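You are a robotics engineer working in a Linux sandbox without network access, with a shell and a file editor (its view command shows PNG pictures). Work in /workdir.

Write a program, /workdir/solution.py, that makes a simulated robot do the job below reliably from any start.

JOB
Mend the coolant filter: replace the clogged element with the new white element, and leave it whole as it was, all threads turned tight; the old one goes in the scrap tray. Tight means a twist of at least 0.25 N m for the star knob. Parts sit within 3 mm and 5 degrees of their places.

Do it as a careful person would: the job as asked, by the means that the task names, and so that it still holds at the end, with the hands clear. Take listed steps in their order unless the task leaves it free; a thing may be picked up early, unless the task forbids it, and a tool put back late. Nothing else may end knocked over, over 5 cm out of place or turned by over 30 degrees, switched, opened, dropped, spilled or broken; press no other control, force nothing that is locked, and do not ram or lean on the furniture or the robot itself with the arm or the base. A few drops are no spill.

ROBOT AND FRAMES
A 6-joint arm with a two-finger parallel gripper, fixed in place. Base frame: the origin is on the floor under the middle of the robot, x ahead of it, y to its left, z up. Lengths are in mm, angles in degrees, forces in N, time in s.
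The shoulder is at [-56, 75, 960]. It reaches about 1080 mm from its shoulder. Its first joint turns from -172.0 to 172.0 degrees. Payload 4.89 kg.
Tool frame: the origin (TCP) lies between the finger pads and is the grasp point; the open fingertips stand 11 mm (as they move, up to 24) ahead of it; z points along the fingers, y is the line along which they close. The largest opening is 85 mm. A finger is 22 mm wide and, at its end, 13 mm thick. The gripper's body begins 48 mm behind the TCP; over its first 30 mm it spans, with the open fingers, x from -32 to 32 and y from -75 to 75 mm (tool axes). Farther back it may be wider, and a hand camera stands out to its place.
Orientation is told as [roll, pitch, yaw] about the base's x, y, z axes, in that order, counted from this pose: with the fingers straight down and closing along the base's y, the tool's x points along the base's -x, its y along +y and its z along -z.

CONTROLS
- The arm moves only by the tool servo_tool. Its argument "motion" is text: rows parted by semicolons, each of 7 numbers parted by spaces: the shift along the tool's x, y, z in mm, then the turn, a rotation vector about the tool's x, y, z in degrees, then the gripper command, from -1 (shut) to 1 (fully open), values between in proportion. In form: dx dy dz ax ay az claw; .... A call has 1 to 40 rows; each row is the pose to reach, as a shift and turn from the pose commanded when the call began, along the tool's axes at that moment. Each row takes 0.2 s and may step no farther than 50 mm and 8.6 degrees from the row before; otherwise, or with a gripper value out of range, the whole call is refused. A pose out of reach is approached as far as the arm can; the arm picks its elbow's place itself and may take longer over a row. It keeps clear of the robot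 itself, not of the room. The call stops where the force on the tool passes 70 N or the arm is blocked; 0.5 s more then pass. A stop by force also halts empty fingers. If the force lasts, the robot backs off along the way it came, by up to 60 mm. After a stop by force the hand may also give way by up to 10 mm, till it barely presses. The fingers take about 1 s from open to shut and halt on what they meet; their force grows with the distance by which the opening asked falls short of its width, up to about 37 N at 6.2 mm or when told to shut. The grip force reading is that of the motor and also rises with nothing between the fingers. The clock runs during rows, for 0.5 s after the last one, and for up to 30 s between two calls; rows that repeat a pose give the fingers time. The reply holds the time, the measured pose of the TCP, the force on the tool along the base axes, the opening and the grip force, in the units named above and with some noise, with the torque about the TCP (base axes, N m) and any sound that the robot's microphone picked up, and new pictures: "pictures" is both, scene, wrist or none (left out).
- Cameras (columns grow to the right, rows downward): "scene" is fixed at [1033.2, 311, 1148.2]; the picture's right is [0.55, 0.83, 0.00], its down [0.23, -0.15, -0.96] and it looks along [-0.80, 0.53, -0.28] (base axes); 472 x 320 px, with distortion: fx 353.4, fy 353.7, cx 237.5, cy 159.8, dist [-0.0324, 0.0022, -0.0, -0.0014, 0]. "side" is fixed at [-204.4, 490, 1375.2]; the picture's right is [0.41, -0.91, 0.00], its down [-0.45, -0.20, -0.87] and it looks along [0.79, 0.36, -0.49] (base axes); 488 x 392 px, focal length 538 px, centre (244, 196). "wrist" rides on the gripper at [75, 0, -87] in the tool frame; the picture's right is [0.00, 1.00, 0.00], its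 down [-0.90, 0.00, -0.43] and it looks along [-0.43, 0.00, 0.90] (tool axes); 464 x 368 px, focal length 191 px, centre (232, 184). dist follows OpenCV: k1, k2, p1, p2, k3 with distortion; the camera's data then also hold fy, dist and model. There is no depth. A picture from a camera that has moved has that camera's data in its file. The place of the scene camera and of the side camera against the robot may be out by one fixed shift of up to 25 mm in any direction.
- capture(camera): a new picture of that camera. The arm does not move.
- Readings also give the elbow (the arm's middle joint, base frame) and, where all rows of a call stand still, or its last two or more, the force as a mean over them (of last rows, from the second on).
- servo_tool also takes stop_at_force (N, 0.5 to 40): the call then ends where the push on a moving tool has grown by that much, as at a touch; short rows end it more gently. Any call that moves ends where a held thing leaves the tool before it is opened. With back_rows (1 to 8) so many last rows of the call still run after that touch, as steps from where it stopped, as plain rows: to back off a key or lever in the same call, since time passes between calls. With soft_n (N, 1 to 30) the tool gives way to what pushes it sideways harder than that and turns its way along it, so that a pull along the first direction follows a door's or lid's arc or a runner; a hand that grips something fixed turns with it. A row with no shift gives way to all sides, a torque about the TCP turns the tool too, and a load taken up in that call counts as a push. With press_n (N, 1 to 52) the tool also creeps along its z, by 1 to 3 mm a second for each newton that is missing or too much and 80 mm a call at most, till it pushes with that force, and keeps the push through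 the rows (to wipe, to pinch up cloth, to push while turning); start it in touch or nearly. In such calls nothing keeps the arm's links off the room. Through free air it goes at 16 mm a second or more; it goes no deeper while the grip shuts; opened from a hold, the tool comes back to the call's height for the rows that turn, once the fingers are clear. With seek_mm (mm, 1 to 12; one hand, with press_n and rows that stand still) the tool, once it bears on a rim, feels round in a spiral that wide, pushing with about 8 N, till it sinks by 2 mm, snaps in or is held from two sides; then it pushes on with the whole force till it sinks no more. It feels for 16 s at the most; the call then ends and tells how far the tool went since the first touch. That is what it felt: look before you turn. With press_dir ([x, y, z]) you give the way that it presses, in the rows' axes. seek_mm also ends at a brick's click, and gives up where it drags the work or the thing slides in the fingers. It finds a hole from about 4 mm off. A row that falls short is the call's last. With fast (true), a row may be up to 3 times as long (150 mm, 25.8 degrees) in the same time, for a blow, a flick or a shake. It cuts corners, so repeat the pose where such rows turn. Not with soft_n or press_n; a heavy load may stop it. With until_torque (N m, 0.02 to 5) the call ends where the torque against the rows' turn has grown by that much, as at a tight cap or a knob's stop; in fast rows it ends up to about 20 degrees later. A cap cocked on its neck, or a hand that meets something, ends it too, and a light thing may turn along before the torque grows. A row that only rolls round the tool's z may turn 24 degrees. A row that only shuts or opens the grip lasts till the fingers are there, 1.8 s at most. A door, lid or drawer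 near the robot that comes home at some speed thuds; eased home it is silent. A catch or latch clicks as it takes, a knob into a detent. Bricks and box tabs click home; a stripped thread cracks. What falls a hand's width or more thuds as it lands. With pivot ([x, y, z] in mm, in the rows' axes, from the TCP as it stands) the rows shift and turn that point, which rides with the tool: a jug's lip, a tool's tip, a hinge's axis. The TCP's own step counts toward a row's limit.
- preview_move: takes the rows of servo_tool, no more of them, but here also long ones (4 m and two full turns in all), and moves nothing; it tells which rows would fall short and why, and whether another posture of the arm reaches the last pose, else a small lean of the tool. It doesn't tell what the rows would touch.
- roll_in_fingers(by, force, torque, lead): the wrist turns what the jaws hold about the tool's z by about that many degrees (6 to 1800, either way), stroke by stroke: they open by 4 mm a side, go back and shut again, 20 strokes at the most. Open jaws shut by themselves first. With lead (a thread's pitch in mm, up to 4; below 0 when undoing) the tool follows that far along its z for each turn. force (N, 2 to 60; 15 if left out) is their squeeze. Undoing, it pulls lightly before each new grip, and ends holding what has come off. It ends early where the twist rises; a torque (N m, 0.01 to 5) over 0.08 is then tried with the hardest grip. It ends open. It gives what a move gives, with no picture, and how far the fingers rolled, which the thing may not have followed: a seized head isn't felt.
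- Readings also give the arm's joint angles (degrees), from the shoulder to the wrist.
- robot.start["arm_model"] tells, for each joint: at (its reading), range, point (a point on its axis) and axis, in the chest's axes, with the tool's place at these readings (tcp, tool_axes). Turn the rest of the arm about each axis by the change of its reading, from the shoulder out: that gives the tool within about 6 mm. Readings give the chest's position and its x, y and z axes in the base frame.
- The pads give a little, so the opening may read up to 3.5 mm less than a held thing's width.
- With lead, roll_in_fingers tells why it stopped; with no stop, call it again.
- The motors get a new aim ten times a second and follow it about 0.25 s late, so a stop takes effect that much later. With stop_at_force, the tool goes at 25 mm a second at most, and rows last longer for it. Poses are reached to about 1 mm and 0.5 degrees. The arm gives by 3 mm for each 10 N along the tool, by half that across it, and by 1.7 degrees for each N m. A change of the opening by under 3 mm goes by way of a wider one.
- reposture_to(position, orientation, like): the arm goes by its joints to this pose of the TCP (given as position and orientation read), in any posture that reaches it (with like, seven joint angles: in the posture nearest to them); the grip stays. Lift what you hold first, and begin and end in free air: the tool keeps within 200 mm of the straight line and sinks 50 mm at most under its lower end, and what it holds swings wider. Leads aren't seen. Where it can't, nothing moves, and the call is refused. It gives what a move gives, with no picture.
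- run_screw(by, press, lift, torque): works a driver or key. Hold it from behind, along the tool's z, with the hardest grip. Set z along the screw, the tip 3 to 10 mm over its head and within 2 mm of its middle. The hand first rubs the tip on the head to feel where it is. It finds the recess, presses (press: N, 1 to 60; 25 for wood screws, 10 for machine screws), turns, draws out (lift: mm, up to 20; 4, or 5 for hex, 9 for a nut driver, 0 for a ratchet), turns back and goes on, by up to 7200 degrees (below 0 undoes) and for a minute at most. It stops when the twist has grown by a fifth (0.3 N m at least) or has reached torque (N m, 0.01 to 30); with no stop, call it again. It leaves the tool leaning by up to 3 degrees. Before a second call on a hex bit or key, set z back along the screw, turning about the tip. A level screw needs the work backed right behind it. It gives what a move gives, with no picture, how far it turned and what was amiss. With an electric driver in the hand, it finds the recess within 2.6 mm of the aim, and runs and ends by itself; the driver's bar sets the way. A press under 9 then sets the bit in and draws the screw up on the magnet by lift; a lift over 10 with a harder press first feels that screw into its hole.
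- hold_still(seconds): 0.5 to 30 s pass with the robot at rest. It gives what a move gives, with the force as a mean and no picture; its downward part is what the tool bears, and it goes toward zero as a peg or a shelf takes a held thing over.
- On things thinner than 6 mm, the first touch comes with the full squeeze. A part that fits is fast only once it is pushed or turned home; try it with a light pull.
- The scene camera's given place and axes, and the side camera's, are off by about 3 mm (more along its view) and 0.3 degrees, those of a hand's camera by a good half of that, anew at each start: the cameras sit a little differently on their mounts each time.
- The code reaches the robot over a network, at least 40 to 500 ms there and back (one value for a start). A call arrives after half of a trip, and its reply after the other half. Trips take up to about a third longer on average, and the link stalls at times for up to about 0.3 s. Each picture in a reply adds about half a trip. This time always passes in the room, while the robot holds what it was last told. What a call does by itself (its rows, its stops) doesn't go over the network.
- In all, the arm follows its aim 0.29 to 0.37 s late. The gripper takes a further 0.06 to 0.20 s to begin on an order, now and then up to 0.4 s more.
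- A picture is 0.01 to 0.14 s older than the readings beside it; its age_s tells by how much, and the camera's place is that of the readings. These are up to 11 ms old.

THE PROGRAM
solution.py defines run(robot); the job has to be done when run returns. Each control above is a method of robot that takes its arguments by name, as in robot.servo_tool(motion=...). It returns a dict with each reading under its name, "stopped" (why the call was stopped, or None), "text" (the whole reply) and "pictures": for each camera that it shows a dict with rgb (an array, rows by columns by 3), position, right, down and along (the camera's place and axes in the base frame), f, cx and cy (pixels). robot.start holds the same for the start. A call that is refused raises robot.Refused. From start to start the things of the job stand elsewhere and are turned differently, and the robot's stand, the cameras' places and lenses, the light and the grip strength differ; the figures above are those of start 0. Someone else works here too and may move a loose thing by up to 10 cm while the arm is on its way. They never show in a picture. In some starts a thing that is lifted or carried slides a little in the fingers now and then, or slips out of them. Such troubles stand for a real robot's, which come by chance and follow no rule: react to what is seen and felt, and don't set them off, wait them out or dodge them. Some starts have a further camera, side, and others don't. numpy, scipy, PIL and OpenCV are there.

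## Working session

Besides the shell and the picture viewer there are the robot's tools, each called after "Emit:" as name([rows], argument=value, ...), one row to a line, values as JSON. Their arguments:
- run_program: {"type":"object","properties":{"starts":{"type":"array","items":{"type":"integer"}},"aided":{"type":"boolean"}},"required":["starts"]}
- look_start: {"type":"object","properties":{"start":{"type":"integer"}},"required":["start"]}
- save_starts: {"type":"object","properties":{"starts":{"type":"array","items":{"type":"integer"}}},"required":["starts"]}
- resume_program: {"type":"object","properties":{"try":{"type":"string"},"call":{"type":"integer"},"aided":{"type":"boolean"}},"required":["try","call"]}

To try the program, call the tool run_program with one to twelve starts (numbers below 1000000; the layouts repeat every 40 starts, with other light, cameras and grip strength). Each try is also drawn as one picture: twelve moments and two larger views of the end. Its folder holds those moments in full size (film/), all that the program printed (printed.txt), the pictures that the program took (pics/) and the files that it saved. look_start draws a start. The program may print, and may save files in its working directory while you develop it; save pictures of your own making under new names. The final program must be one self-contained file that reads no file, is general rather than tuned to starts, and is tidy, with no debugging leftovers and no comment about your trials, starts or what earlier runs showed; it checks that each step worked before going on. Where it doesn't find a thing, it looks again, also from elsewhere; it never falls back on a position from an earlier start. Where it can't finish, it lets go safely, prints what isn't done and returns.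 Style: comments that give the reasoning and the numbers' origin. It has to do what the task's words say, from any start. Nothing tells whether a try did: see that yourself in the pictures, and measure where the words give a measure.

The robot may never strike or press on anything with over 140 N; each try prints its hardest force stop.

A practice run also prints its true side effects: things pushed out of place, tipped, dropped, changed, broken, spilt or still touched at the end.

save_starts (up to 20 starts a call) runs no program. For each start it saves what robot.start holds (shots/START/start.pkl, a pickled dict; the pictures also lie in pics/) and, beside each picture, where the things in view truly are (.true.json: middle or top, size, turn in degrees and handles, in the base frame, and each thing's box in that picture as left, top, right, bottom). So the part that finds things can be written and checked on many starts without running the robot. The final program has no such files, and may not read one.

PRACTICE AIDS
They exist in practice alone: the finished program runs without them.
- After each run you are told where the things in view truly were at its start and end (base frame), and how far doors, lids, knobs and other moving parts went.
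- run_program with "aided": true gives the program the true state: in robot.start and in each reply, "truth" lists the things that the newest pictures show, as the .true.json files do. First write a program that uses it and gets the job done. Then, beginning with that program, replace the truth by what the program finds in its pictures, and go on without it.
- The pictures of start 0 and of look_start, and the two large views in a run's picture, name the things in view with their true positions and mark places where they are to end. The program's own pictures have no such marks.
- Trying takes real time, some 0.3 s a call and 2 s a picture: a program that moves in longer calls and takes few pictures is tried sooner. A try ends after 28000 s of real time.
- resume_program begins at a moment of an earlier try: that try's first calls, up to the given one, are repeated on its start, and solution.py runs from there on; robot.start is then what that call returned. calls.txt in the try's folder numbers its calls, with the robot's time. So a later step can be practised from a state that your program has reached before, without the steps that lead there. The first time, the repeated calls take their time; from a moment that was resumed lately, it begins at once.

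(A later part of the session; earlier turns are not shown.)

Emit:
run_program(starts=[52031,53032,54033,55034,56035,57036,58037,59038,60039,61014,62008,63015])

```text
start 52031: the program ran to its end; ended at 462 s after 214 calls; force stops 0; side effects: none; picture: runs/043_start52031/film.png
truly, at the start (base frame, mm): white element middle [306.0, 643.0, 776.0], turned 159.0 degrees; filter canister middle [430.0, 645.0, 827.0], turned 0.0 degrees; star knob middle [430.0, 645.0, 887.0], turned 0.0 degrees; filter scrap tray top [600.0, 655.0, 744.0], turned 0.0 degrees
truly, at the end (base frame, mm): white element middle [431.0, 645.0, 822.0], turned 150.0 degrees; filter canister middle [430.0, 645.0, 827.0], turned 0.0 degrees; star knob middle [430.0, 645.0, 887.0], turned -154.0 degrees; clogged element middle [596.0, 656.0, 780.0], turned -9.0 degrees; filter scrap tray top [600.0, 655.0, 744.0], turned 0.0 degrees; scrap tray middle [600.0, 655.0, 755.0], turned 0.0 degrees; yellow-ringed collet middle [515.0, 845.0, 760.0], turned -2.0 degrees
The filter is mended; the knob was tightened with 0.44 N m.

start 53032: the program ran to its end; ended at 783 s after 345 calls; force stops 0; side effects: none; picture: runs/043_start53032/film.png
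truly, at the start (base frame, mm): white element middle [230.0, 719.0, 776.0], turned -74.0 degrees; filter canister middle [380.0, 645.0, 827.0], turned 0.0 degrees; star knob middle [380.0, 645.0, 887.0], turned 0.0 degrees; filter scrap tray top [550.0, 655.0, 744.0], turned 0.0 degrees
truly, at the end (base frame, mm): white element middle [379.0, 645.0, 822.0], turned 19.0 degrees; filter canister middle [381.0, 645.0, 827.0], turned -2.0 degrees; star knob middle [380.0, 645.0, 887.0], turned -149.0 degrees; clogged element middle [547.0, 655.0, 780.0], turned -10.0 degrees; filter scrap tray top [550.0, 655.0, 744.0], turned 0.0 degrees; yellow-ringed collet middle [465.0, 845.0, 760.0], turned -2.0 degrees; filter leaflet middle [435.0, 1006.0, 873.0], turned -10.0 degrees; scrap tray middle [550.0, 655.0, 755.0], turned 0.0 degrees; red-ringed collet middle [225.0, 785.0, 760.0], turned -2.0 degrees
The white element: it slipped out of the fingers; looking again.
The white element: the open hand touched something; looking again.
The white element: the open hand touched something; looking again.
The white element: the open hand touched something; looking again.
The filter is mended; the knob was tightened with 0.42 N m.

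start 54033: the program ran to its end; ended at 409 s after 215 calls; force stops 0; side effects: none; picture: runs/043_start54033/film.png
truly, at the start (base frame, mm): white element middle [323.0, 612.0, 776.0], turned -61.0 degrees; filter canister middle [530.0, 645.0, 827.0], turned 0.0 degrees; star knob middle [530.0, 645.0, 887.0], turned 0.0 degrees; filter scrap tray top [700.0, 655.0, 744.0], turned 0.0 degrees
truly, at the end (base frame, mm): white element middle [531.0, 644.0, 822.0], turned -74.0 degrees; filter canister middle [530.0, 646.0, 827.0], turned 1.0 degrees; star knob middle [530.0, 645.0, 887.0], turned -161.0 degrees; clogged element middle [695.0, 659.0, 780.0], turned 1.0 degrees; filter scrap tray top [700.0, 655.0, 744.0], turned 0.0 degrees; scrap tray middle [700.0, 655.0, 755.0], turned 0.0 degrees; yellow-ringed collet middle [615.0, 845.0, 760.0], turned -2.0 degrees; red-ringed collet middle [375.0, 785.0, 760.0], turned -2.0 degrees
The filter is mended; the knob was tightened with 0.45 N m.

start 55034: the program ran to its end; ended at 430 s after 217 calls; force stops 0; side effects: none; picture: runs/043_start55034/film.png
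truly, at the start (base frame, mm): white element middle [868.0, 391.0, 776.0], turned 75.0 degrees; filter canister middle [831.0, 294.0, 827.0], turned -45.0 degrees; star knob middle [831.0, 294.0, 887.0], turned -45.0 degrees; filter scrap tray top [958.0, 180.0, 744.0], turned -45.0 degrees
truly, at the end (base frame, mm): white element middle [830.0, 295.0, 822.0], turned 85.0 degrees; filter canister middle [832.0, 293.0, 827.0], turned -45.0 degrees; star knob middle [831.0, 294.0, 887.0], turned 167.0 degrees; clogged element middle [961.0, 183.0, 780.0], turned -56.0 degrees; filter scrap tray top [958.0, 180.0, 744.0], turned -45.0 degrees; scrap tray middle [958.0, 180.0, 755.0], turned -45.0 degrees; yellow-ringed collet middle [1032.0, 375.0, 760.0], turned -47.0 degrees
The filter is mended; the knob was tightened with 0.42 N m.

start 56035: the program ran to its end; ended at 515 s after 238 calls; force stops 0; side effects: none; picture: runs/043_start56035/film.png
truly, at the start (base frame, mm): white element middle [701.0, 331.0, 776.0], turned 109.0 degrees; filter canister middle [795.0, 187.0, 827.0], turned -45.0 degrees; star knob middle [795.0, 187.0, 887.0], turned -45.0 degrees; filter scrap tray top [923.0, 74.0, 744.0], turned -45.0 degrees; green air tube middle [552.0, 455.0, 743.0]
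truly, at the end (base frame, mm): white element middle [796.0, 187.0, 822.0], turned 111.0 degrees; filter canister middle [795.0, 187.0, 827.0], turned -41.0 degrees; star knob middle [795.0, 187.0, 887.0], turned 161.0 degrees; clogged element middle [925.0, 75.0, 780.0], turned -54.0 degrees; filter scrap tray top [923.0, 74.0, 744.0], turned -45.0 degrees; yellow-ringed collet middle [997.0, 269.0, 760.0], turned -47.0 degrees; red-ringed collet middle [785.0, 396.0, 760.0], turned -47.0 degrees; scrap tray middle [923.0, 74.0, 755.0], turned -45.0 degrees; filter leaflet middle [1025.0, 462.0, 873.0], turned -45.0 degrees; black tube plug middle [707.0, 482.0, 747.0], turned -45.0 degrees; black air tube middle [599.0, 401.0, 743.0]
The canister: it slipped out of the fingers; looking again.
The canister: it slipped out of the fingers; looking again.
The filter is mended; the knob was tightened with 0.40 N m.

start 57036: the program ran to its end; ended at 486 s after 238 calls; force stops 0; side effects: none; picture: runs/043_start57036/film.png
truly, at the start (base frame, mm): white element middle [196.0, 624.0, 776.0], turned -77.0 degrees; filter canister middle [380.0, 645.0, 827.0], turned 0.0 degrees; star knob middle [380.0, 645.0, 887.0], turned 0.0 degrees; filter scrap tray top [550.0, 655.0, 744.0], turned 0.0 degrees; black air tube middle [90.0, 657.0, 743.0]; green air tube middle [18.0, 662.0, 743.0]
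truly, at the end (base frame, mm): white element middle [380.0, 644.0, 822.0], turned -76.0 degrees; filter canister middle [381.0, 645.0, 827.0], turned -4.0 degrees; star knob middle [380.0, 645.0, 887.0], turned -150.0 degrees; clogged element middle [546.0, 657.0, 780.0], turned -21.0 degrees; filter scrap tray top [550.0, 655.0, 744.0], turned 0.0 degrees; yellow-ringed collet middle [465.0, 845.0, 760.0], turned -2.0 degrees; filter leaflet middle [382.0, 1016.0, 873.0], turned 13.0 degrees; scrap tray middle [550.0, 655.0, 755.0], turned 0.0 degrees; red-ringed collet middle [225.0, 785.0, 760.0], turned -2.0 degrees
The clogged element: it slipped out of the fingers; looking again.
The clogged element: it slipped out of the fingers; looking again.
The filter is mended; the knob was tightened with 0.39 N m.

start 58037: the program ran to its end; ended at 431 s after 219 calls; force stops 0; side effects: none; picture: runs/043_start58037/film.png
truly, at the start (base frame, mm): white element middle [342.0, 658.0, 776.0], turned 113.0 degrees; filter canister middle [430.0, 745.0, 827.0], turned 0.0 degrees; star knob middle [430.0, 745.0, 887.0], turned 0.0 degrees; filter scrap tray top [600.0, 755.0, 744.0], turned 0.0 degrees
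truly, at the end (base frame, mm): white element middle [429.0, 745.0, 822.0], turned 126.0 degrees; filter canister middle [429.0, 744.0, 827.0], turned 0.0 degrees; star knob middle [430.0, 745.0, 887.0], turned -151.0 degrees; clogged element middle [598.0, 755.0, 780.0], turned -9.0 degrees; filter scrap tray top [600.0, 755.0, 744.0], turned 0.0 degrees; scrap tray middle [600.0, 755.0, 755.0], turned 0.0 degrees; yellow-ringed collet middle [515.0, 945.0, 760.0], turned -2.0 degrees
The filter is mended; the knob was tightened with 0.42 N m.

start 59038: the program ran to its end; ended at 701 s after 343 calls; force stops 0; side effects: none; picture: runs/043_start59038/film.png
truly, at the start (base frame, mm): white element middle [104.0, 642.0, 776.0], turned 0.0 degrees; filter canister middle [330.0, 595.0, 827.0], turned 0.0 degrees; star knob middle [330.0, 595.0, 887.0], turned 0.0 degrees; filter scrap tray top [500.0, 605.0, 744.0], turned 0.0 degrees; black air tube middle [40.0, 607.0, 743.0]; green air tube middle [-32.0, 612.0, 743.0]
truly, at the end (base frame, mm): white element middle [330.0, 596.0, 822.0], turned -6.0 degrees; filter canister middle [330.0, 596.0, 827.0], turned -113.0 degrees; star knob middle [330.0, 595.0, 887.0], turned 92.0 degrees; clogged element middle [498.0, 606.0, 780.0], turned -18.0 degrees; filter scrap tray top [500.0, 605.0, 744.0], turned 0.0 degrees; filter leaflet middle [361.0, 939.0, 873.0], turned -2.0 degrees; yellow-ringed collet middle [415.0, 795.0, 760.0], turned -2.0 degrees; scrap tray middle [500.0, 605.0, 755.0], turned 0.0 degrees; red-ringed collet middle [175.0, 735.0, 760.0], turned -2.0 degrees
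The clogged element: it slipped out of the fingers; looking again.
The clogged element: it slipped out of the fingers; looking again.
The clogged element: it slipped out of the fingers; looking again.
The clogged element: it slipped out of the fingers; looking again.
The canister: it slipped out of the fingers; looking again.
The canister: the open hand touched something; looking again.
The filter is mended; the knob was tightened with 0.43 N m.

start 60039: the program ran to its end; ended at 488 s after 215 calls; force stops 0; side effects: none; picture: runs/043_start60039/film.png
truly, at the start (base frame, mm): white element middle [555.0, -542.0, 776.0], turned -37.0 degrees; filter canister middle [645.0, -530.0, 827.0], turned -90.0 degrees; star knob middle [645.0, -530.0, 887.0], turned -90.0 degrees; filter scrap tray top [655.0, -700.0, 744.0], turned -90.0 degrees
truly, at the end (base frame, mm): white element middle [645.0, -531.0, 822.0], turned -28.0 degrees; filter canister middle [645.0, -530.0, 827.0], turned -88.0 degrees; star knob middle [645.0, -530.0, 887.0], turned 104.0 degrees; clogged element middle [657.0, -698.0, 780.0], turned -97.0 degrees; filter scrap tray top [655.0, -700.0, 744.0], turned -90.0 degrees; scrap tray middle [655.0, -700.0, 755.0], turned -90.0 degrees; yellow-ringed collet middle [845.0, -615.0, 760.0], turned -92.0 degrees; red-ringed collet middle [785.0, -375.0, 760.0], turned -92.0 degrees
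The filter is mended; the knob was tightened with 0.44 N m.

start 61014: the program ran to its end; ended at 407 s after 218 calls; force stops 0; side effects: none; picture: runs/043_start61014/film.png
truly, at the start (base frame, mm): white element middle [264.0, 664.0, 776.0], turned -141.0 degrees; filter canister middle [380.0, 645.0, 827.0], turned 0.0 degrees; star knob middle [380.0, 645.0, 887.0], turned 0.0 degrees; filter scrap tray top [550.0, 655.0, 744.0], turned 0.0 degrees; brass valve middle [734.0, -75.0, 872.0], turned -130.0 degrees
truly, at the end (base frame, mm): white element middle [380.0, 644.0, 822.0], turned -135.0 degrees; filter canister middle [379.0, 645.0, 827.0], turned -1.0 degrees; star knob middle [380.0, 645.0, 887.0], turned -149.0 degrees; clogged element middle [546.0, 657.0, 780.0], turned -11.0 degrees; filter scrap tray top [550.0, 655.0, 744.0], turned 0.0 degrees; scrap tray middle [550.0, 655.0, 755.0], turned 0.0 degrees; yellow-ringed collet middle [465.0, 845.0, 760.0], turned -2.0 degrees
The filter is mended; the knob was tightened with 0.36 N m.

start 62008: the program ran to its end; ended at 514 s after 263 calls; force stops 0; side effects: none; picture: runs/043_start62008/film.png
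truly, at the start (base frame, mm): white element middle [354.0, 589.0, 776.0], turned 150.0 degrees; filter canister middle [530.0, 645.0, 827.0], turned 0.0 degrees; star knob middle [530.0, 645.0, 887.0], turned 0.0 degrees; filter scrap tray top [700.0, 655.0, 744.0], turned 0.0 degrees
truly, at the end (base frame, mm): white element middle [530.0, 646.0, 822.0], turned 140.0 degrees; filter canister middle [531.0, 645.0, 827.0], turned 14.0 degrees; star knob middle [530.0, 645.0, 887.0], turned 140.0 degrees; clogged element middle [693.0, 658.0, 780.0], turned -4.0 degrees; filter scrap tray top [700.0, 655.0, 744.0], turned 0.0 degrees; yellow-ringed collet middle [615.0, 845.0, 760.0], turned -2.0 degrees; red-ringed collet middle [375.0, 785.0, 760.0], turned -2.0 degrees; scrap tray middle [700.0, 655.0, 755.0], turned 0.0 degrees; filter leaflet middle [519.0, 1021.0, 873.0], turned -2.0 degrees; black tube plug middle [259.0, 791.0, 747.0], turned 0.0 degrees; black air tube middle [240.0, 657.0, 743.0]; black tube plug middle [221.0, 791.0, 747.0], turned 0.0 degrees
The canister: it slipped out of the fingers; looking again.
The canister: it is no longer where it was; looking again.
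The canister: it slipped out of the fingers; looking again.
The filter is mended; the knob was tightened with 0.40 N m.

start 63015: the program ran to its end; ended at 473 s after 217 calls; force stops 0; side effects: none; picture: runs/043_start63015/film.png
truly, at the start (base frame, mm): white element middle [237.0, 610.0, 776.0], turned 63.0 degrees; filter canister middle [430.0, 645.0, 827.0], turned 0.0 degrees; star knob middle [430.0, 645.0, 887.0], turned 0.0 degrees; filter scrap tray top [600.0, 655.0, 744.0], turned 0.0 degrees
truly, at the end (base frame, mm): white element middle [430.0, 644.0, 822.0], turned 64.0 degrees; filter canister middle [430.0, 644.0, 827.0], turned 0.0 degrees; star knob middle [430.0, 645.0, 887.0], turned -169.0 degrees; clogged element middle [598.0, 654.0, 780.0], turned -9.0 degrees; filter scrap tray top [600.0, 655.0, 744.0], turned 0.0 degrees; scrap tray middle [600.0, 655.0, 755.0], turned 0.0 degrees; yellow-ringed collet middle [515.0, 845.0, 760.0], turned -2.0 degrees
The filter is mended; the knob was tightened with 0.42 N m.
```

View /workdir/runs/043_start53032/film.png

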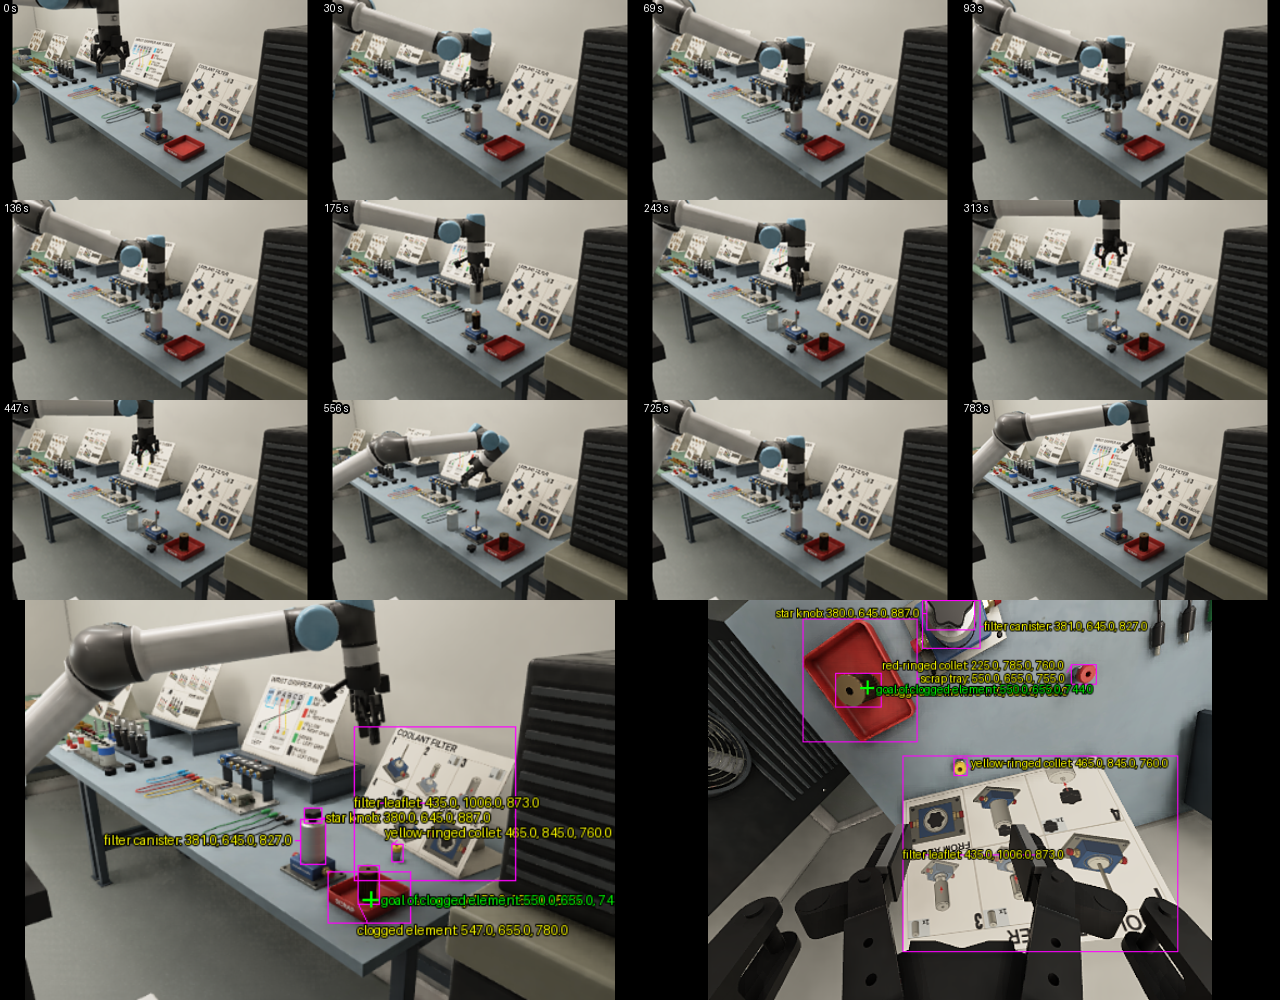

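View /workdir/runs/043_start59038/film.png

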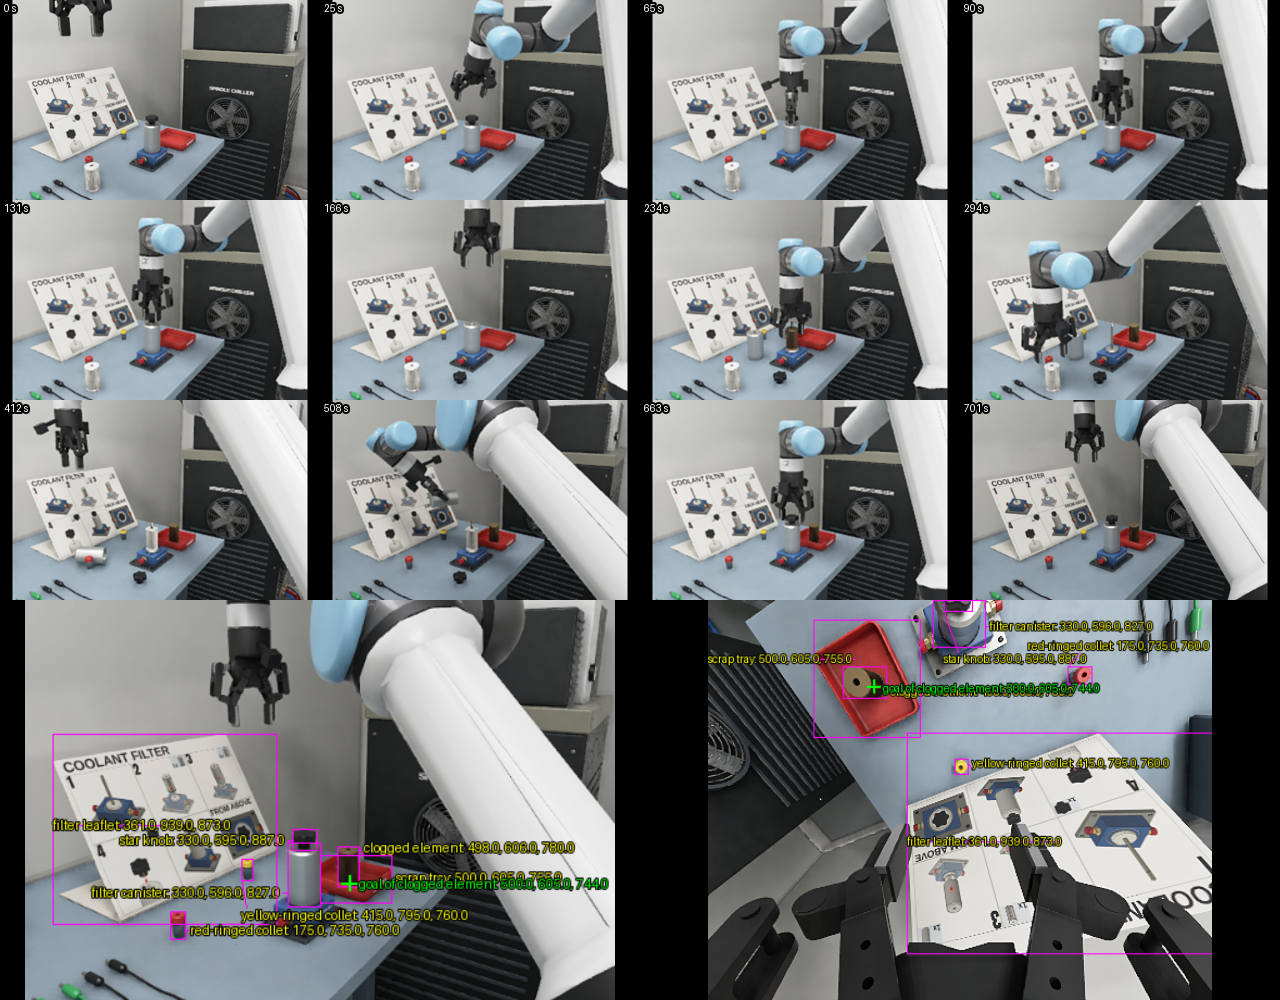

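```bash
cd /workdir && for s in 32 36 38; do echo "layout $s"; grep -rh -A8 '"filter leaflet"' runs/*_start$s/pics/*.true.json shots/$s/pics/*.true.json 2>/dev/null | tr -d ' \n' | head -c 400; echo; done; ls runs/043_start53032/pics | wc -l; ls runs/043_start53032/pics | tr '\n' ' ' | head -c 2500; cat mont.py; cat lg3.py
```

```text
layout 32

layout 36

layout 38

188
000_scene.json 000_scene.png 000_side.json 000_side.png 000_wrist.json 000_wrist.png 002_wrist.json 002_wrist.png 005_wrist.json 005_wrist.png 007_wrist.json 007_wrist.png 010_wrist.json 010_wrist.png 013_wrist.json 013_wrist.png 015_wrist.json 015_wrist.png 018_wrist.json 018_wrist.png 020_wrist.json 020_wrist.png 023_wrist.json 023_wrist.png 025_wrist.json 025_wrist.png 030_wrist.json 030_wrist.png 090_wrist.json 090_wrist.png 093_wrist.json 093_wrist.png 096_wrist.json 096_wrist.png 100_wrist.json 100_wrist.png 103_wrist.json 103_wrist.png 108_wrist.json 108_wrist.png 113_wrist.json 113_wrist.png 115_wrist.json 115_wrist.png 118_wrist.json 118_wrist.png 122_wrist.json 122_wrist.png 125_wrist.json 125_wrist.png 130_wrist.json 130_wrist.png 134_wrist.json 134_wrist.png 137_wrist.json 137_wrist.png 139_wrist.json 139_wrist.png 141_wrist.json 141_wrist.png 145_wrist.json 145_wrist.png 148_wrist.json 148_wrist.png 151_wrist.json 151_wrist.png 156_wrist.json 156_wrist.png 161_wrist.json 161_wrist.png 163_wrist.json 163_wrist.png 167_wrist.json 167_wrist.png 169_wrist.json 169_wrist.png 172_wrist.json 172_wrist.png 175_wrist.json 175_wrist.png 183_wrist.json 183_wrist.png 186_wrist.json 186_wrist.png 189_wrist.json 189_wrist.png 192_wrist.json 192_wrist.png 194_wrist.json 194_wrist.png 197_wrist.json 197_wrist.png 205_wrist.json 205_wrist.png 208_wrist.json 208_wrist.png 211_wrist.json 211_wrist.png 213_wrist.json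 213_wrist.png 216_wrist.json 216_wrist.png 219_wrist.json 219_wrist.png 227_wrist.json 227_wrist.png 229_wrist.json 229_wrist.png 233_wrist.json 233_wrist.png 235_wrist.json 235_wrist.png 237_wrist.json 237_wrist.png 240_wrist.json 240_wrist.png 248_wrist.json 248_wrist.png 250_wrist.json 250_wrist.png 254_wrist.json 254_wrist.png 259_wrist.json 259_wrist.png 261_wrist.json 261_wrist.png 265_wrist.json 265_wrist.png 272_wrist.json 272_wrist.png 275_wrist.json 275_wrist.png 278_wrist.json 278_wrist.png 283_wrist.json 283_wrist.png 285_wrist.json 285_wrist.png 287_wrist.json 287_wrist.png 291_wrist.json 291_wrist.png 294_wrist.json 294_wrist.png 298_wrist.json 298_wrist.png 300_wrist.json 300_wrist.png 304_wrist.json 304_wrist.png 307_wrist.json 307_wrist.png 308_wrist.json 308_wrist.png 311_wrist.json 311_wrist.png 315_wrist.json 315_wrist.png 319_wrist.json 319_wrist.png 321_wrist.json 321_wrist.png 325_wrist.json 325_wrist.png 329_wrist.json 329_wrist.png 330_wrist.json 330_wrist.png 333_wrist.json 333_wrist.png 337_wrist.json 337_wrist.png 341_wrisimport sys,pickle,cv2,numpy as np,glob
def mont(ims,cols,out):
    h=max(i.shape[0] for i in ims); w=max(i.shape[1] for i in ims)
    ims=[cv2.copyMakeBorder(i,0,h-i.shape[0],0,w-i.shape[1],0) for i in ims]
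    while len(ims)%cols: ims.append(np.zeros_like(ims[0]))
    cv2.imwrite(out,np.vstack([np.hstack(ims[j:j+cols]) for j in range(0,len(ims),cols)]))
if __name__=='__main__':
    cols=int(sys.argv[1]); sc=float(sys.argv[2]); ims=[]
    for f in sys.argv[3:]:
        im=cv2.imread(f); im=cv2.resize(im,None,fx=sc,fy=sc,interpolation=cv2.INTER_CUBIC if sc>1 else cv2.INTER_AREA)
        cv2.putText(im,f.split('/')[-1][:-4],(5,15),0,.5,(0,255,255),1); ims.append(im)
    mont(ims,cols,'v/m.png')
import sys,re
# brief: only decisions
L=open(f'runs/{sys.argv[1]}/log.txt').read().split('\n'); want=sys.argv[2]; n=0; lastT=None; out=[]
for l in L:
    m=re.match(r'(\d+) ',l)
    l=l.replace('np.float64','').replace('array','').replace('np.',''); l=re.sub(r' cpu \S+','',l); l=re.sub(r'Mz \S+ ','',l).replace('_run_code/','').replace('stand_up_collets/','')
    if m:
        n=int(m.group(1))
        if 'stopped' in l or 'take/shut' in l: out.append(l[:190])
    elif 'TRUTH' in l:
        t=' '.join(x for x in re.findall(r"\('[^)]*\)",l) if want in x)
        if t and t!=lastT: out.append(f'  {n} T {t}'); lastT=t
    elif 'PRINT' in l and 'no pose' not in l: out.append(l[:120])
    elif ('find_anyhow' in l or 'posture' in l or 'parking' in l or ('> find ' in l and 'True' in l.split(',')[1])) and (want in l or 'parking' in l): out.append(f'  {n}'+l[3:175])
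print('\n'.join(out[:int(sys.argv[3])]))
```

```bash
cd /workdir && R=runs/043_start53032/pics && python mont.py 4 0.8 $R/156_wrist.png $R/161_wrist.png $R/169_wrist.png $R/172_wrist.png $R/175_wrist.png $R/183_wrist.png $R/192_wrist.png $R/197_wrist.png $R/205_wrist.png $R/219_wrist.png $R/227_wrist.png $R/248_wrist.png && sed -n 150,250p runs/043_start53032/calls.txt | awk '{printf "%s:%s ", $1,$2}'
```

```text
150:308.7 151:312.8 152:313.9 153:320.2 154:321.4 155:322.3 156:333.5 157:334.4 158:338.2 159:339.1 160:344.0 161:346.5 162:347.4 163:358.2 164:360.7 165:362.2 166:365.0 167:367.5 168:371.4 169:372.4 170:377.2 171:378.1 172:384.7 173:385.9 174:386.8 175:395.0 176:395.9 177:399.8 178:400.7 179:405.6 180:408.1 181:409.0 182:422.6 183:425.1 184:426.4 185:428.9 186:431.2 187:434.9 188:435.8 189:440.1 190:441.0 191:447.0 192:448.1 193:449.0 194:457.2 195:458.1 196:462.0 197:462.9 198:467.8 199:470.3 200:471.2 201:481.1 202:483.6 203:485.1 204:487.8 205:490.5 206:493.0 207:493.9 208:496.0 209:496.9 210:498.8 211:502.1 212:503.0 213:504.5 214:505.6 215:507.9 216:511.0 217:512.1 218:516.1 219:517.0 220:522.0 221:524.5 222:525.4 223:537.9 224:541.0 225:542.7 226:545.4 227:547.5 228:550.0 229:550.9 230:555.6 231:556.5 232:558.4 233:561.8 234:562.7 235:564.1 236:565.6 237:567.4 238:572.1 239:573.0 240:575.2 241:576.1 242:580.0 243:580.9 244:585.7 245:588.2 246:589.1 247:598.2 248:599.5 249:600.4 250:603.3 
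```

View /workdir/v/m.png

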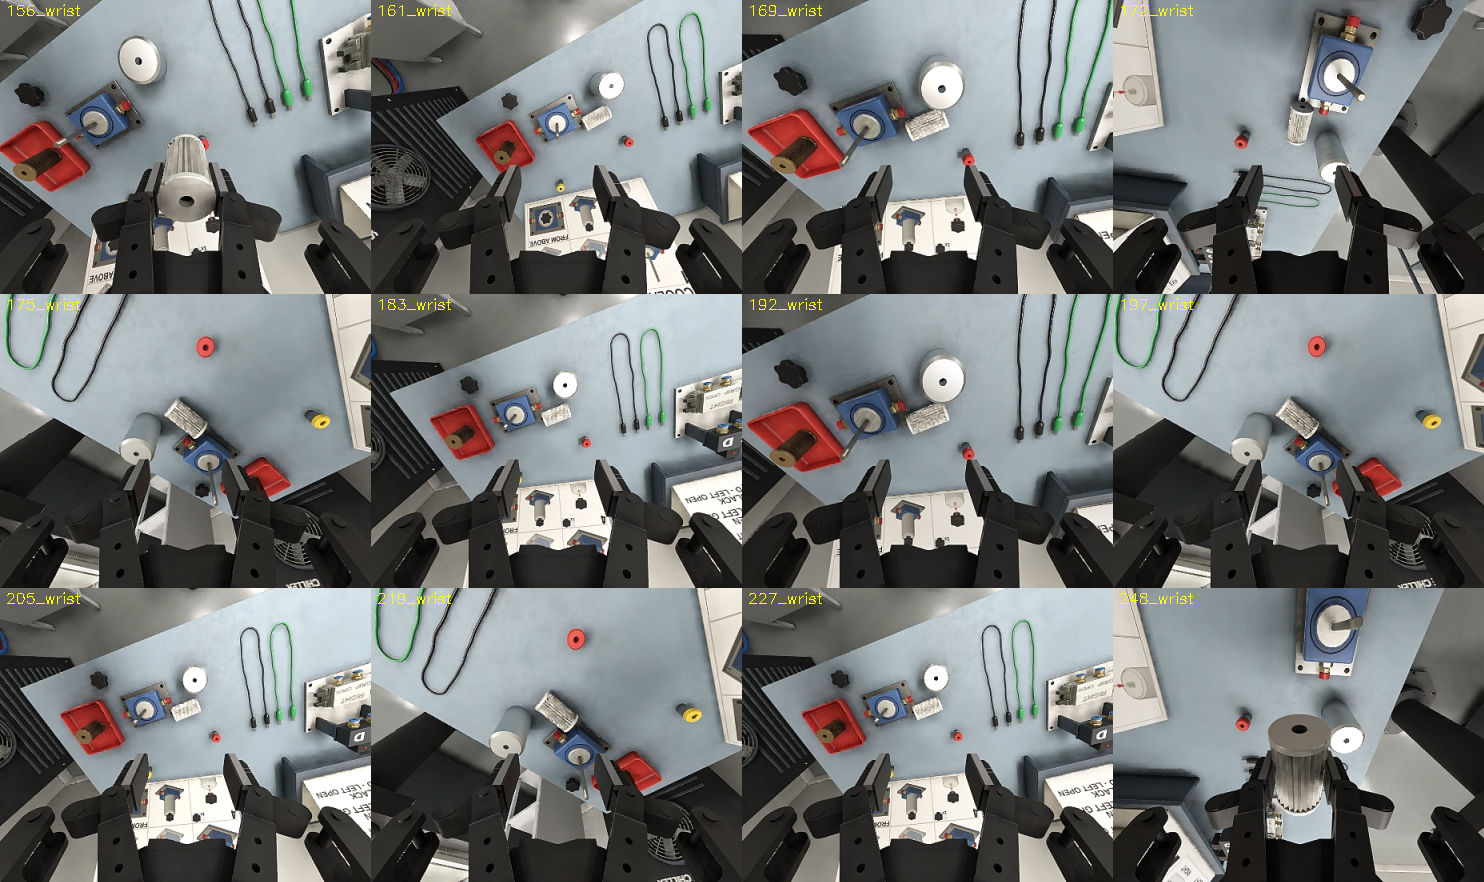

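Emit:
run_program(starts=[64000,65001,66003,67004,68006,69007,70009,71010,72011,73012,74013,75016])

```text
start 64000: the program ran to its end; ended at 465 s after 214 calls; force stops 0; side effects: none; picture: runs/044_start64000/film.png
truly, at the start (base frame, mm): white element middle [422.0, 880.0, 776.0], turned 51.0 degrees; filter canister middle [380.0, 745.0, 827.0], turned 0.0 degrees; star knob middle [380.0, 745.0, 887.0], turned 0.0 degrees; filter scrap tray top [550.0, 755.0, 744.0], turned 0.0 degrees
truly, at the end (base frame, mm): white element middle [381.0, 745.0, 822.0], turned 64.0 degrees; filter canister middle [381.0, 744.0, 827.0], turned 2.0 degrees; star knob middle [380.0, 745.0, 887.0], turned -150.0 degrees; clogged element middle [548.0, 757.0, 780.0], turned -13.0 degrees; filter scrap tray top [550.0, 755.0, 744.0], turned 0.0 degrees; scrap tray middle [550.0, 755.0, 755.0], turned 0.0 degrees; yellow-ringed collet middle [465.0, 945.0, 760.0], turned -2.0 degrees
The filter is mended; the knob was tightened with 0.44 N m.

start 65001: the program ran to its end; ended at 427 s after 219 calls; force stops 0; side effects: none; picture: runs/044_start65001/film.png
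truly, at the start (base frame, mm): white element middle [366.0, 851.0, 776.0], turned -62.0 degrees; filter canister middle [380.0, 695.0, 827.0], turned 0.0 degrees; star knob middle [380.0, 695.0, 887.0], turned 0.0 degrees; filter scrap tray top [550.0, 705.0, 744.0], turned 0.0 degrees; brass valve middle [734.0, -25.0, 872.0], turned -130.0 degrees
truly, at the end (base frame, mm): white element middle [381.0, 696.0, 822.0], turned -52.0 degrees; filter canister middle [380.0, 694.0, 827.0], turned 0.0 degrees; star knob middle [380.0, 695.0, 887.0], turned -147.0 degrees; clogged element middle [546.0, 709.0, 780.0], turned -10.0 degrees; filter scrap tray top [550.0, 705.0, 744.0], turned 0.0 degrees; scrap tray middle [550.0, 705.0, 755.0], turned 0.0 degrees; yellow-ringed collet middle [465.0, 895.0, 760.0], turned -2.0 degrees
The filter is mended; the knob was tightened with 0.39 N m.

start 66003: the program ran to its end; ended at 456 s after 216 calls; force stops 0; side effects: none; picture: runs/044_start66003/film.png
truly, at the start (base frame, mm): white element middle [629.0, -242.0, 776.0], turned -113.0 degrees; filter canister middle [695.0, -380.0, 827.0], turned -90.0 degrees; star knob middle [695.0, -380.0, 887.0], turned -90.0 degrees; filter scrap tray top [705.0, -550.0, 744.0], turned -90.0 degrees
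truly, at the end (base frame, mm): white element middle [696.0, -379.0, 822.0], turned -106.0 degrees; filter canister middle [696.0, -380.0, 827.0], turned -90.0 degrees; star knob middle [695.0, -380.0, 887.0], turned 114.0 degrees; clogged element middle [711.0, -549.0, 780.0], turned -99.0 degrees; filter scrap tray top [705.0, -550.0, 744.0], turned -90.0 degrees; scrap tray middle [705.0, -550.0, 755.0], turned -90.0 degrees; yellow-ringed collet middle [895.0, -465.0, 760.0], turned -92.0 degrees; filter leaflet middle [1041.0, -435.0, 873.0], turned -94.0 degrees
The filter is mended; the knob was tightened with 0.43 N m.

start 67004: the program ran to its end; ended at 402 s after 216 calls; force stops 0; side effects: none; picture: runs/044_start67004/film.png
truly, at the start (base frame, mm): white element middle [168.0, 699.0, 776.0], turned 155.0 degrees; filter canister middle [330.0, 695.0, 827.0], turned 0.0 degrees; star knob middle [330.0, 695.0, 887.0], turned 0.0 degrees; filter scrap tray top [500.0, 705.0, 744.0], turned 0.0 degrees; green air tube middle [-32.0, 712.0, 743.0]; black air tube middle [40.0, 707.0, 743.0]; green tube plug middle [-13.0, 841.0, 747.0], turned 0.0 degrees; green tube plug middle [-51.0, 841.0, 747.0], turned 0.0 degrees; black tube plug middle [21.0, 841.0, 747.0], turned 0.0 degrees; black tube plug middle [59.0, 841.0, 747.0], turned 0.0 degrees
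truly, at the end (base frame, mm): white element middle [330.0, 696.0, 822.0], turned 157.0 degrees; filter canister middle [330.0, 696.0, 827.0], turned 0.0 degrees; star knob middle [330.0, 695.0, 887.0], turned -145.0 degrees; clogged element middle [503.0, 707.0, 780.0], turned -11.0 degrees; filter scrap tray top [500.0, 705.0, 744.0], turned 0.0 degrees; scrap tray middle [500.0, 705.0, 755.0], turned 0.0 degrees; yellow-ringed collet middle [415.0, 895.0, 760.0], turned -2.0 degrees
The filter is mended; the knob was tightened with 0.39 N m.

start 68006: the program ran to its end; ended at 435 s after 229 calls; force stops 0; side effects: none; picture: runs/044_start68006/film.png
truly, at the start (base frame, mm): white element middle [303.0, 737.0, 776.0], turned 32.0 degrees; filter canister middle [380.0, 645.0, 827.0], turned 0.0 degrees; star knob middle [380.0, 645.0, 887.0], turned 0.0 degrees; filter scrap tray top [550.0, 655.0, 744.0], turned 0.0 degrees
truly, at the end (base frame, mm): white element middle [380.0, 646.0, 822.0], turned 42.0 degrees; filter canister middle [380.0, 646.0, 827.0], turned -7.0 degrees; star knob middle [380.0, 645.0, 887.0], turned -154.0 degrees; clogged element middle [545.0, 656.0, 780.0], turned -10.0 degrees; filter scrap tray top [550.0, 655.0, 744.0], turned 0.0 degrees; yellow-ringed collet middle [465.0, 845.0, 760.0], turned -2.0 degrees; filter leaflet middle [345.0, 1003.0, 873.0], turned 8.0 degrees; scrap tray middle [550.0, 655.0, 755.0], turned 0.0 degrees; red-ringed collet middle [225.0, 785.0, 760.0], turned -2.0 degrees
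The canister: it slipped out of the fingers; looking again.
The filter is mended; the knob was tightened with 0.51 N m.

start 69007: the program ran to its end; ended at 429 s after 215 calls; force stops 0; side effects: none; picture: runs/044_start69007/film.png
truly, at the start (base frame, mm): white element middle [271.0, -620.0, 776.0], turned -175.0 degrees; filter canister middle [223.0, -760.0, 827.0], turned -135.0 degrees; star knob middle [223.0, -760.0, 887.0], turned -135.0 degrees; filter scrap tray top [110.0, -887.0, 744.0], turned -135.0 degrees
truly, at the end (base frame, mm): white element middle [223.0, -760.0, 822.0], turned 178.0 degrees; filter canister middle [223.0, -761.0, 827.0], turned -135.0 degrees; star knob middle [223.0, -760.0, 887.0], turned 68.0 degrees; clogged element middle [115.0, -887.0, 780.0], turned -143.0 degrees; filter scrap tray top [110.0, -888.0, 744.0], turned -135.0 degrees; scrap tray middle [110.0, -888.0, 755.0], turned -135.0 degrees; yellow-ringed collet middle [304.0, -962.0, 760.0], turned -137.0 degrees; red-ringed collet middle [431.0, -750.0, 760.0], turned -137.0 degrees
The filter is mended; the knob was tightened with 0.41 N m.

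start 70009: the program ran to its end; ended at 419 s after 217 calls; force stops 0; side effects: none; picture: runs/044_start70009/film.png
truly, at the start (base frame, mm): white element middle [445.0, 814.0, 776.0], turned -105.0 degrees; filter canister middle [430.0, 645.0, 827.0], turned 0.0 degrees; star knob middle [430.0, 645.0, 887.0], turned 0.0 degrees; filter scrap tray top [600.0, 655.0, 744.0], turned 0.0 degrees; green air tube middle [68.0, 662.0, 743.0]; black air tube middle [140.0, 657.0, 743.0]; green tube plug middle [49.0, 791.0, 747.0], turned 0.0 degrees; green tube plug middle [87.0, 791.0, 747.0], turned 0.0 degrees; black tube plug middle [121.0, 791.0, 747.0], turned 0.0 degrees; black tube plug middle [159.0, 791.0, 747.0], turned 0.0 degrees
truly, at the end (base frame, mm): white element middle [429.0, 645.0, 822.0], turned -94.0 degrees; filter canister middle [430.0, 646.0, 827.0], turned -1.0 degrees; star knob middle [430.0, 645.0, 887.0], turned -154.0 degrees; clogged element middle [599.0, 656.0, 780.0], turned -10.0 degrees; filter scrap tray top [600.0, 655.0, 744.0], turned 0.0 degrees; scrap tray middle [600.0, 655.0, 755.0], turned 0.0 degrees; yellow-ringed collet middle [515.0, 845.0, 760.0], turned -2.0 degrees
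The filter is mended; the knob was tightened with 0.44 N m.

start 71010: the program ran to its end; ended at 431 s after 231 calls; force stops 0; side effects: none; picture: runs/044_start71010/film.png
truly, at the start (base frame, mm): white element middle [252.0, 749.0, 776.0], turned 4.0 degrees; filter canister middle [380.0, 695.0, 827.0], turned 0.0 degrees; star knob middle [380.0, 695.0, 887.0], turned 0.0 degrees; filter scrap tray top [550.0, 705.0, 744.0], turned 0.0 degrees
truly, at the end (base frame, mm): white element middle [380.0, 694.0, 822.0], turned 9.0 degrees; filter canister middle [379.0, 695.0, 827.0], turned -4.0 degrees; star knob middle [380.0, 695.0, 887.0], turned -151.0 degrees; clogged element middle [549.0, 705.0, 780.0], turned -30.0 degrees; filter scrap tray top [550.0, 705.0, 744.0], turned 0.0 degrees; yellow-ringed collet middle [465.0, 895.0, 760.0], turned -2.0 degrees; scrap tray middle [550.0, 705.0, 755.0], turned 0.0 degrees; red-ringed collet middle [225.0, 835.0, 760.0], turned -2.0 degrees; filter leaflet middle [395.0, 1082.0, 873.0], turned -4.0 degrees; black tube plug middle [109.0, 841.0, 747.0], turned 0.0 degrees
The clogged element: it slipped out of the fingers; looking again.
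The filter is mended; the knob was tightened with 0.47 N m.

start 72011: the program ran to its end; ended at 533 s after 254 calls; force stops 0; side effects: none; picture: runs/044_start72011/film.png
truly, at the start (base frame, mm): white element middle [212.0, 622.0, 776.0], turned -172.0 degrees; filter canister middle [380.0, 645.0, 827.0], turned 0.0 degrees; star knob middle [380.0, 645.0, 887.0], turned 0.0 degrees; filter scrap tray top [550.0, 655.0, 744.0], turned 0.0 degrees; black air tube middle [90.0, 657.0, 743.0]
truly, at the end (base frame, mm): white element middle [381.0, 645.0, 822.0], turned -148.0 degrees; filter canister middle [381.0, 645.0, 827.0], turned -4.0 degrees; star knob middle [380.0, 645.0, 887.0], turned -150.0 degrees; clogged element middle [546.0, 658.0, 780.0], turned -11.0 degrees; filter scrap tray top [550.0, 655.0, 744.0], turned 0.0 degrees; yellow-ringed collet middle [465.0, 845.0, 760.0], turned -2.0 degrees; filter leaflet middle [318.0, 982.0, 873.0], turned 0.0 degrees; scrap tray middle [550.0, 655.0, 755.0], turned 0.0 degrees; red-ringed collet middle [225.0, 785.0, 760.0], turned -2.0 degrees
The white element: it slipped out of the fingers; looking again.
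The white element: it slipped out of the fingers; looking again.
The filter is mended; the knob was tightened with 0.42 N m.

start 73012: the program ran to its end; ended at 444 s after 221 calls; force stops 0; side effects: none; picture: runs/044_start73012/film.png
truly, at the start (base frame, mm): white element middle [287.0, 588.0, 776.0], turned 48.0 degrees; filter canister middle [430.0, 645.0, 827.0], turned 0.0 degrees; star knob middle [430.0, 645.0, 887.0], turned 0.0 degrees; filter scrap tray top [600.0, 655.0, 744.0], turned 0.0 degrees
truly, at the end (base frame, mm): white element middle [430.0, 645.0, 822.0], turned 52.0 degrees; filter canister middle [429.0, 646.0, 827.0], turned -1.0 degrees; star knob middle [430.0, 645.0, 887.0], turned -154.0 degrees; clogged element middle [600.0, 659.0, 780.0], turned -10.0 degrees; filter scrap tray top [600.0, 655.0, 744.0], turned 0.0 degrees; scrap tray middle [600.0, 655.0, 755.0], turned 0.0 degrees; yellow-ringed collet middle [515.0, 845.0, 760.0], turned -2.0 degrees
The filter is mended; the knob was tightened with 0.42 N m.

start 74013: the program ran to its end; ended at 463 s after 213 calls; force stops 0; side effects: none; picture: runs/044_start74013/film.png
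truly, at the start (base frame, mm): white element middle [387.0, 609.0, 776.0], turned -45.0 degrees; filter canister middle [380.0, 695.0, 827.0], turned 0.0 degrees; star knob middle [380.0, 695.0, 887.0], turned 0.0 degrees; filter scrap tray top [550.0, 705.0, 744.0], turned 0.0 degrees
truly, at the end (base frame, mm): white element middle [381.0, 696.0, 822.0], turned -41.0 degrees; filter canister middle [380.0, 696.0, 827.0], turned 1.0 degrees; star knob middle [380.0, 695.0, 887.0], turned -149.0 degrees; clogged element middle [547.0, 705.0, 780.0], turned -20.0 degrees; filter scrap tray top [550.0, 705.0, 744.0], turned 0.0 degrees; scrap tray middle [550.0, 705.0, 755.0], turned 0.0 degrees; yellow-ringed collet middle [465.0, 895.0, 760.0], turned -2.0 degrees
The filter is mended; the knob was tightened with 0.45 N m.

start 75016: the program ran to its end; ended at 444 s after 216 calls; force stops 0; side effects: none; picture: runs/044_start75016/film.png
truly, at the start (base frame, mm): white element middle [845.0, 72.0, 776.0], turned 102.0 degrees; filter canister middle [866.0, 188.0, 827.0], turned -45.0 degrees; star knob middle [866.0, 188.0, 887.0], turned -45.0 degrees; filter scrap tray top [993.0, 74.0, 744.0], turned -45.0 degrees
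truly, at the end (base frame, mm): white element middle [866.0, 187.0, 822.0], turned 126.0 degrees; filter canister middle [867.0, 187.0, 827.0], turned -47.0 degrees; star knob middle [866.0, 188.0, 887.0], turned 97.0 degrees; clogged element middle [992.0, 78.0, 780.0], turned -43.0 degrees; filter scrap tray top [994.0, 74.0, 744.0], turned -45.0 degrees; scrap tray middle [994.0, 74.0, 755.0], turned -45.0 degrees; yellow-ringed collet middle [1068.0, 269.0, 760.0], turned -47.0 degrees
The filter is mended; the knob was tightened with 0.46 N m.
```

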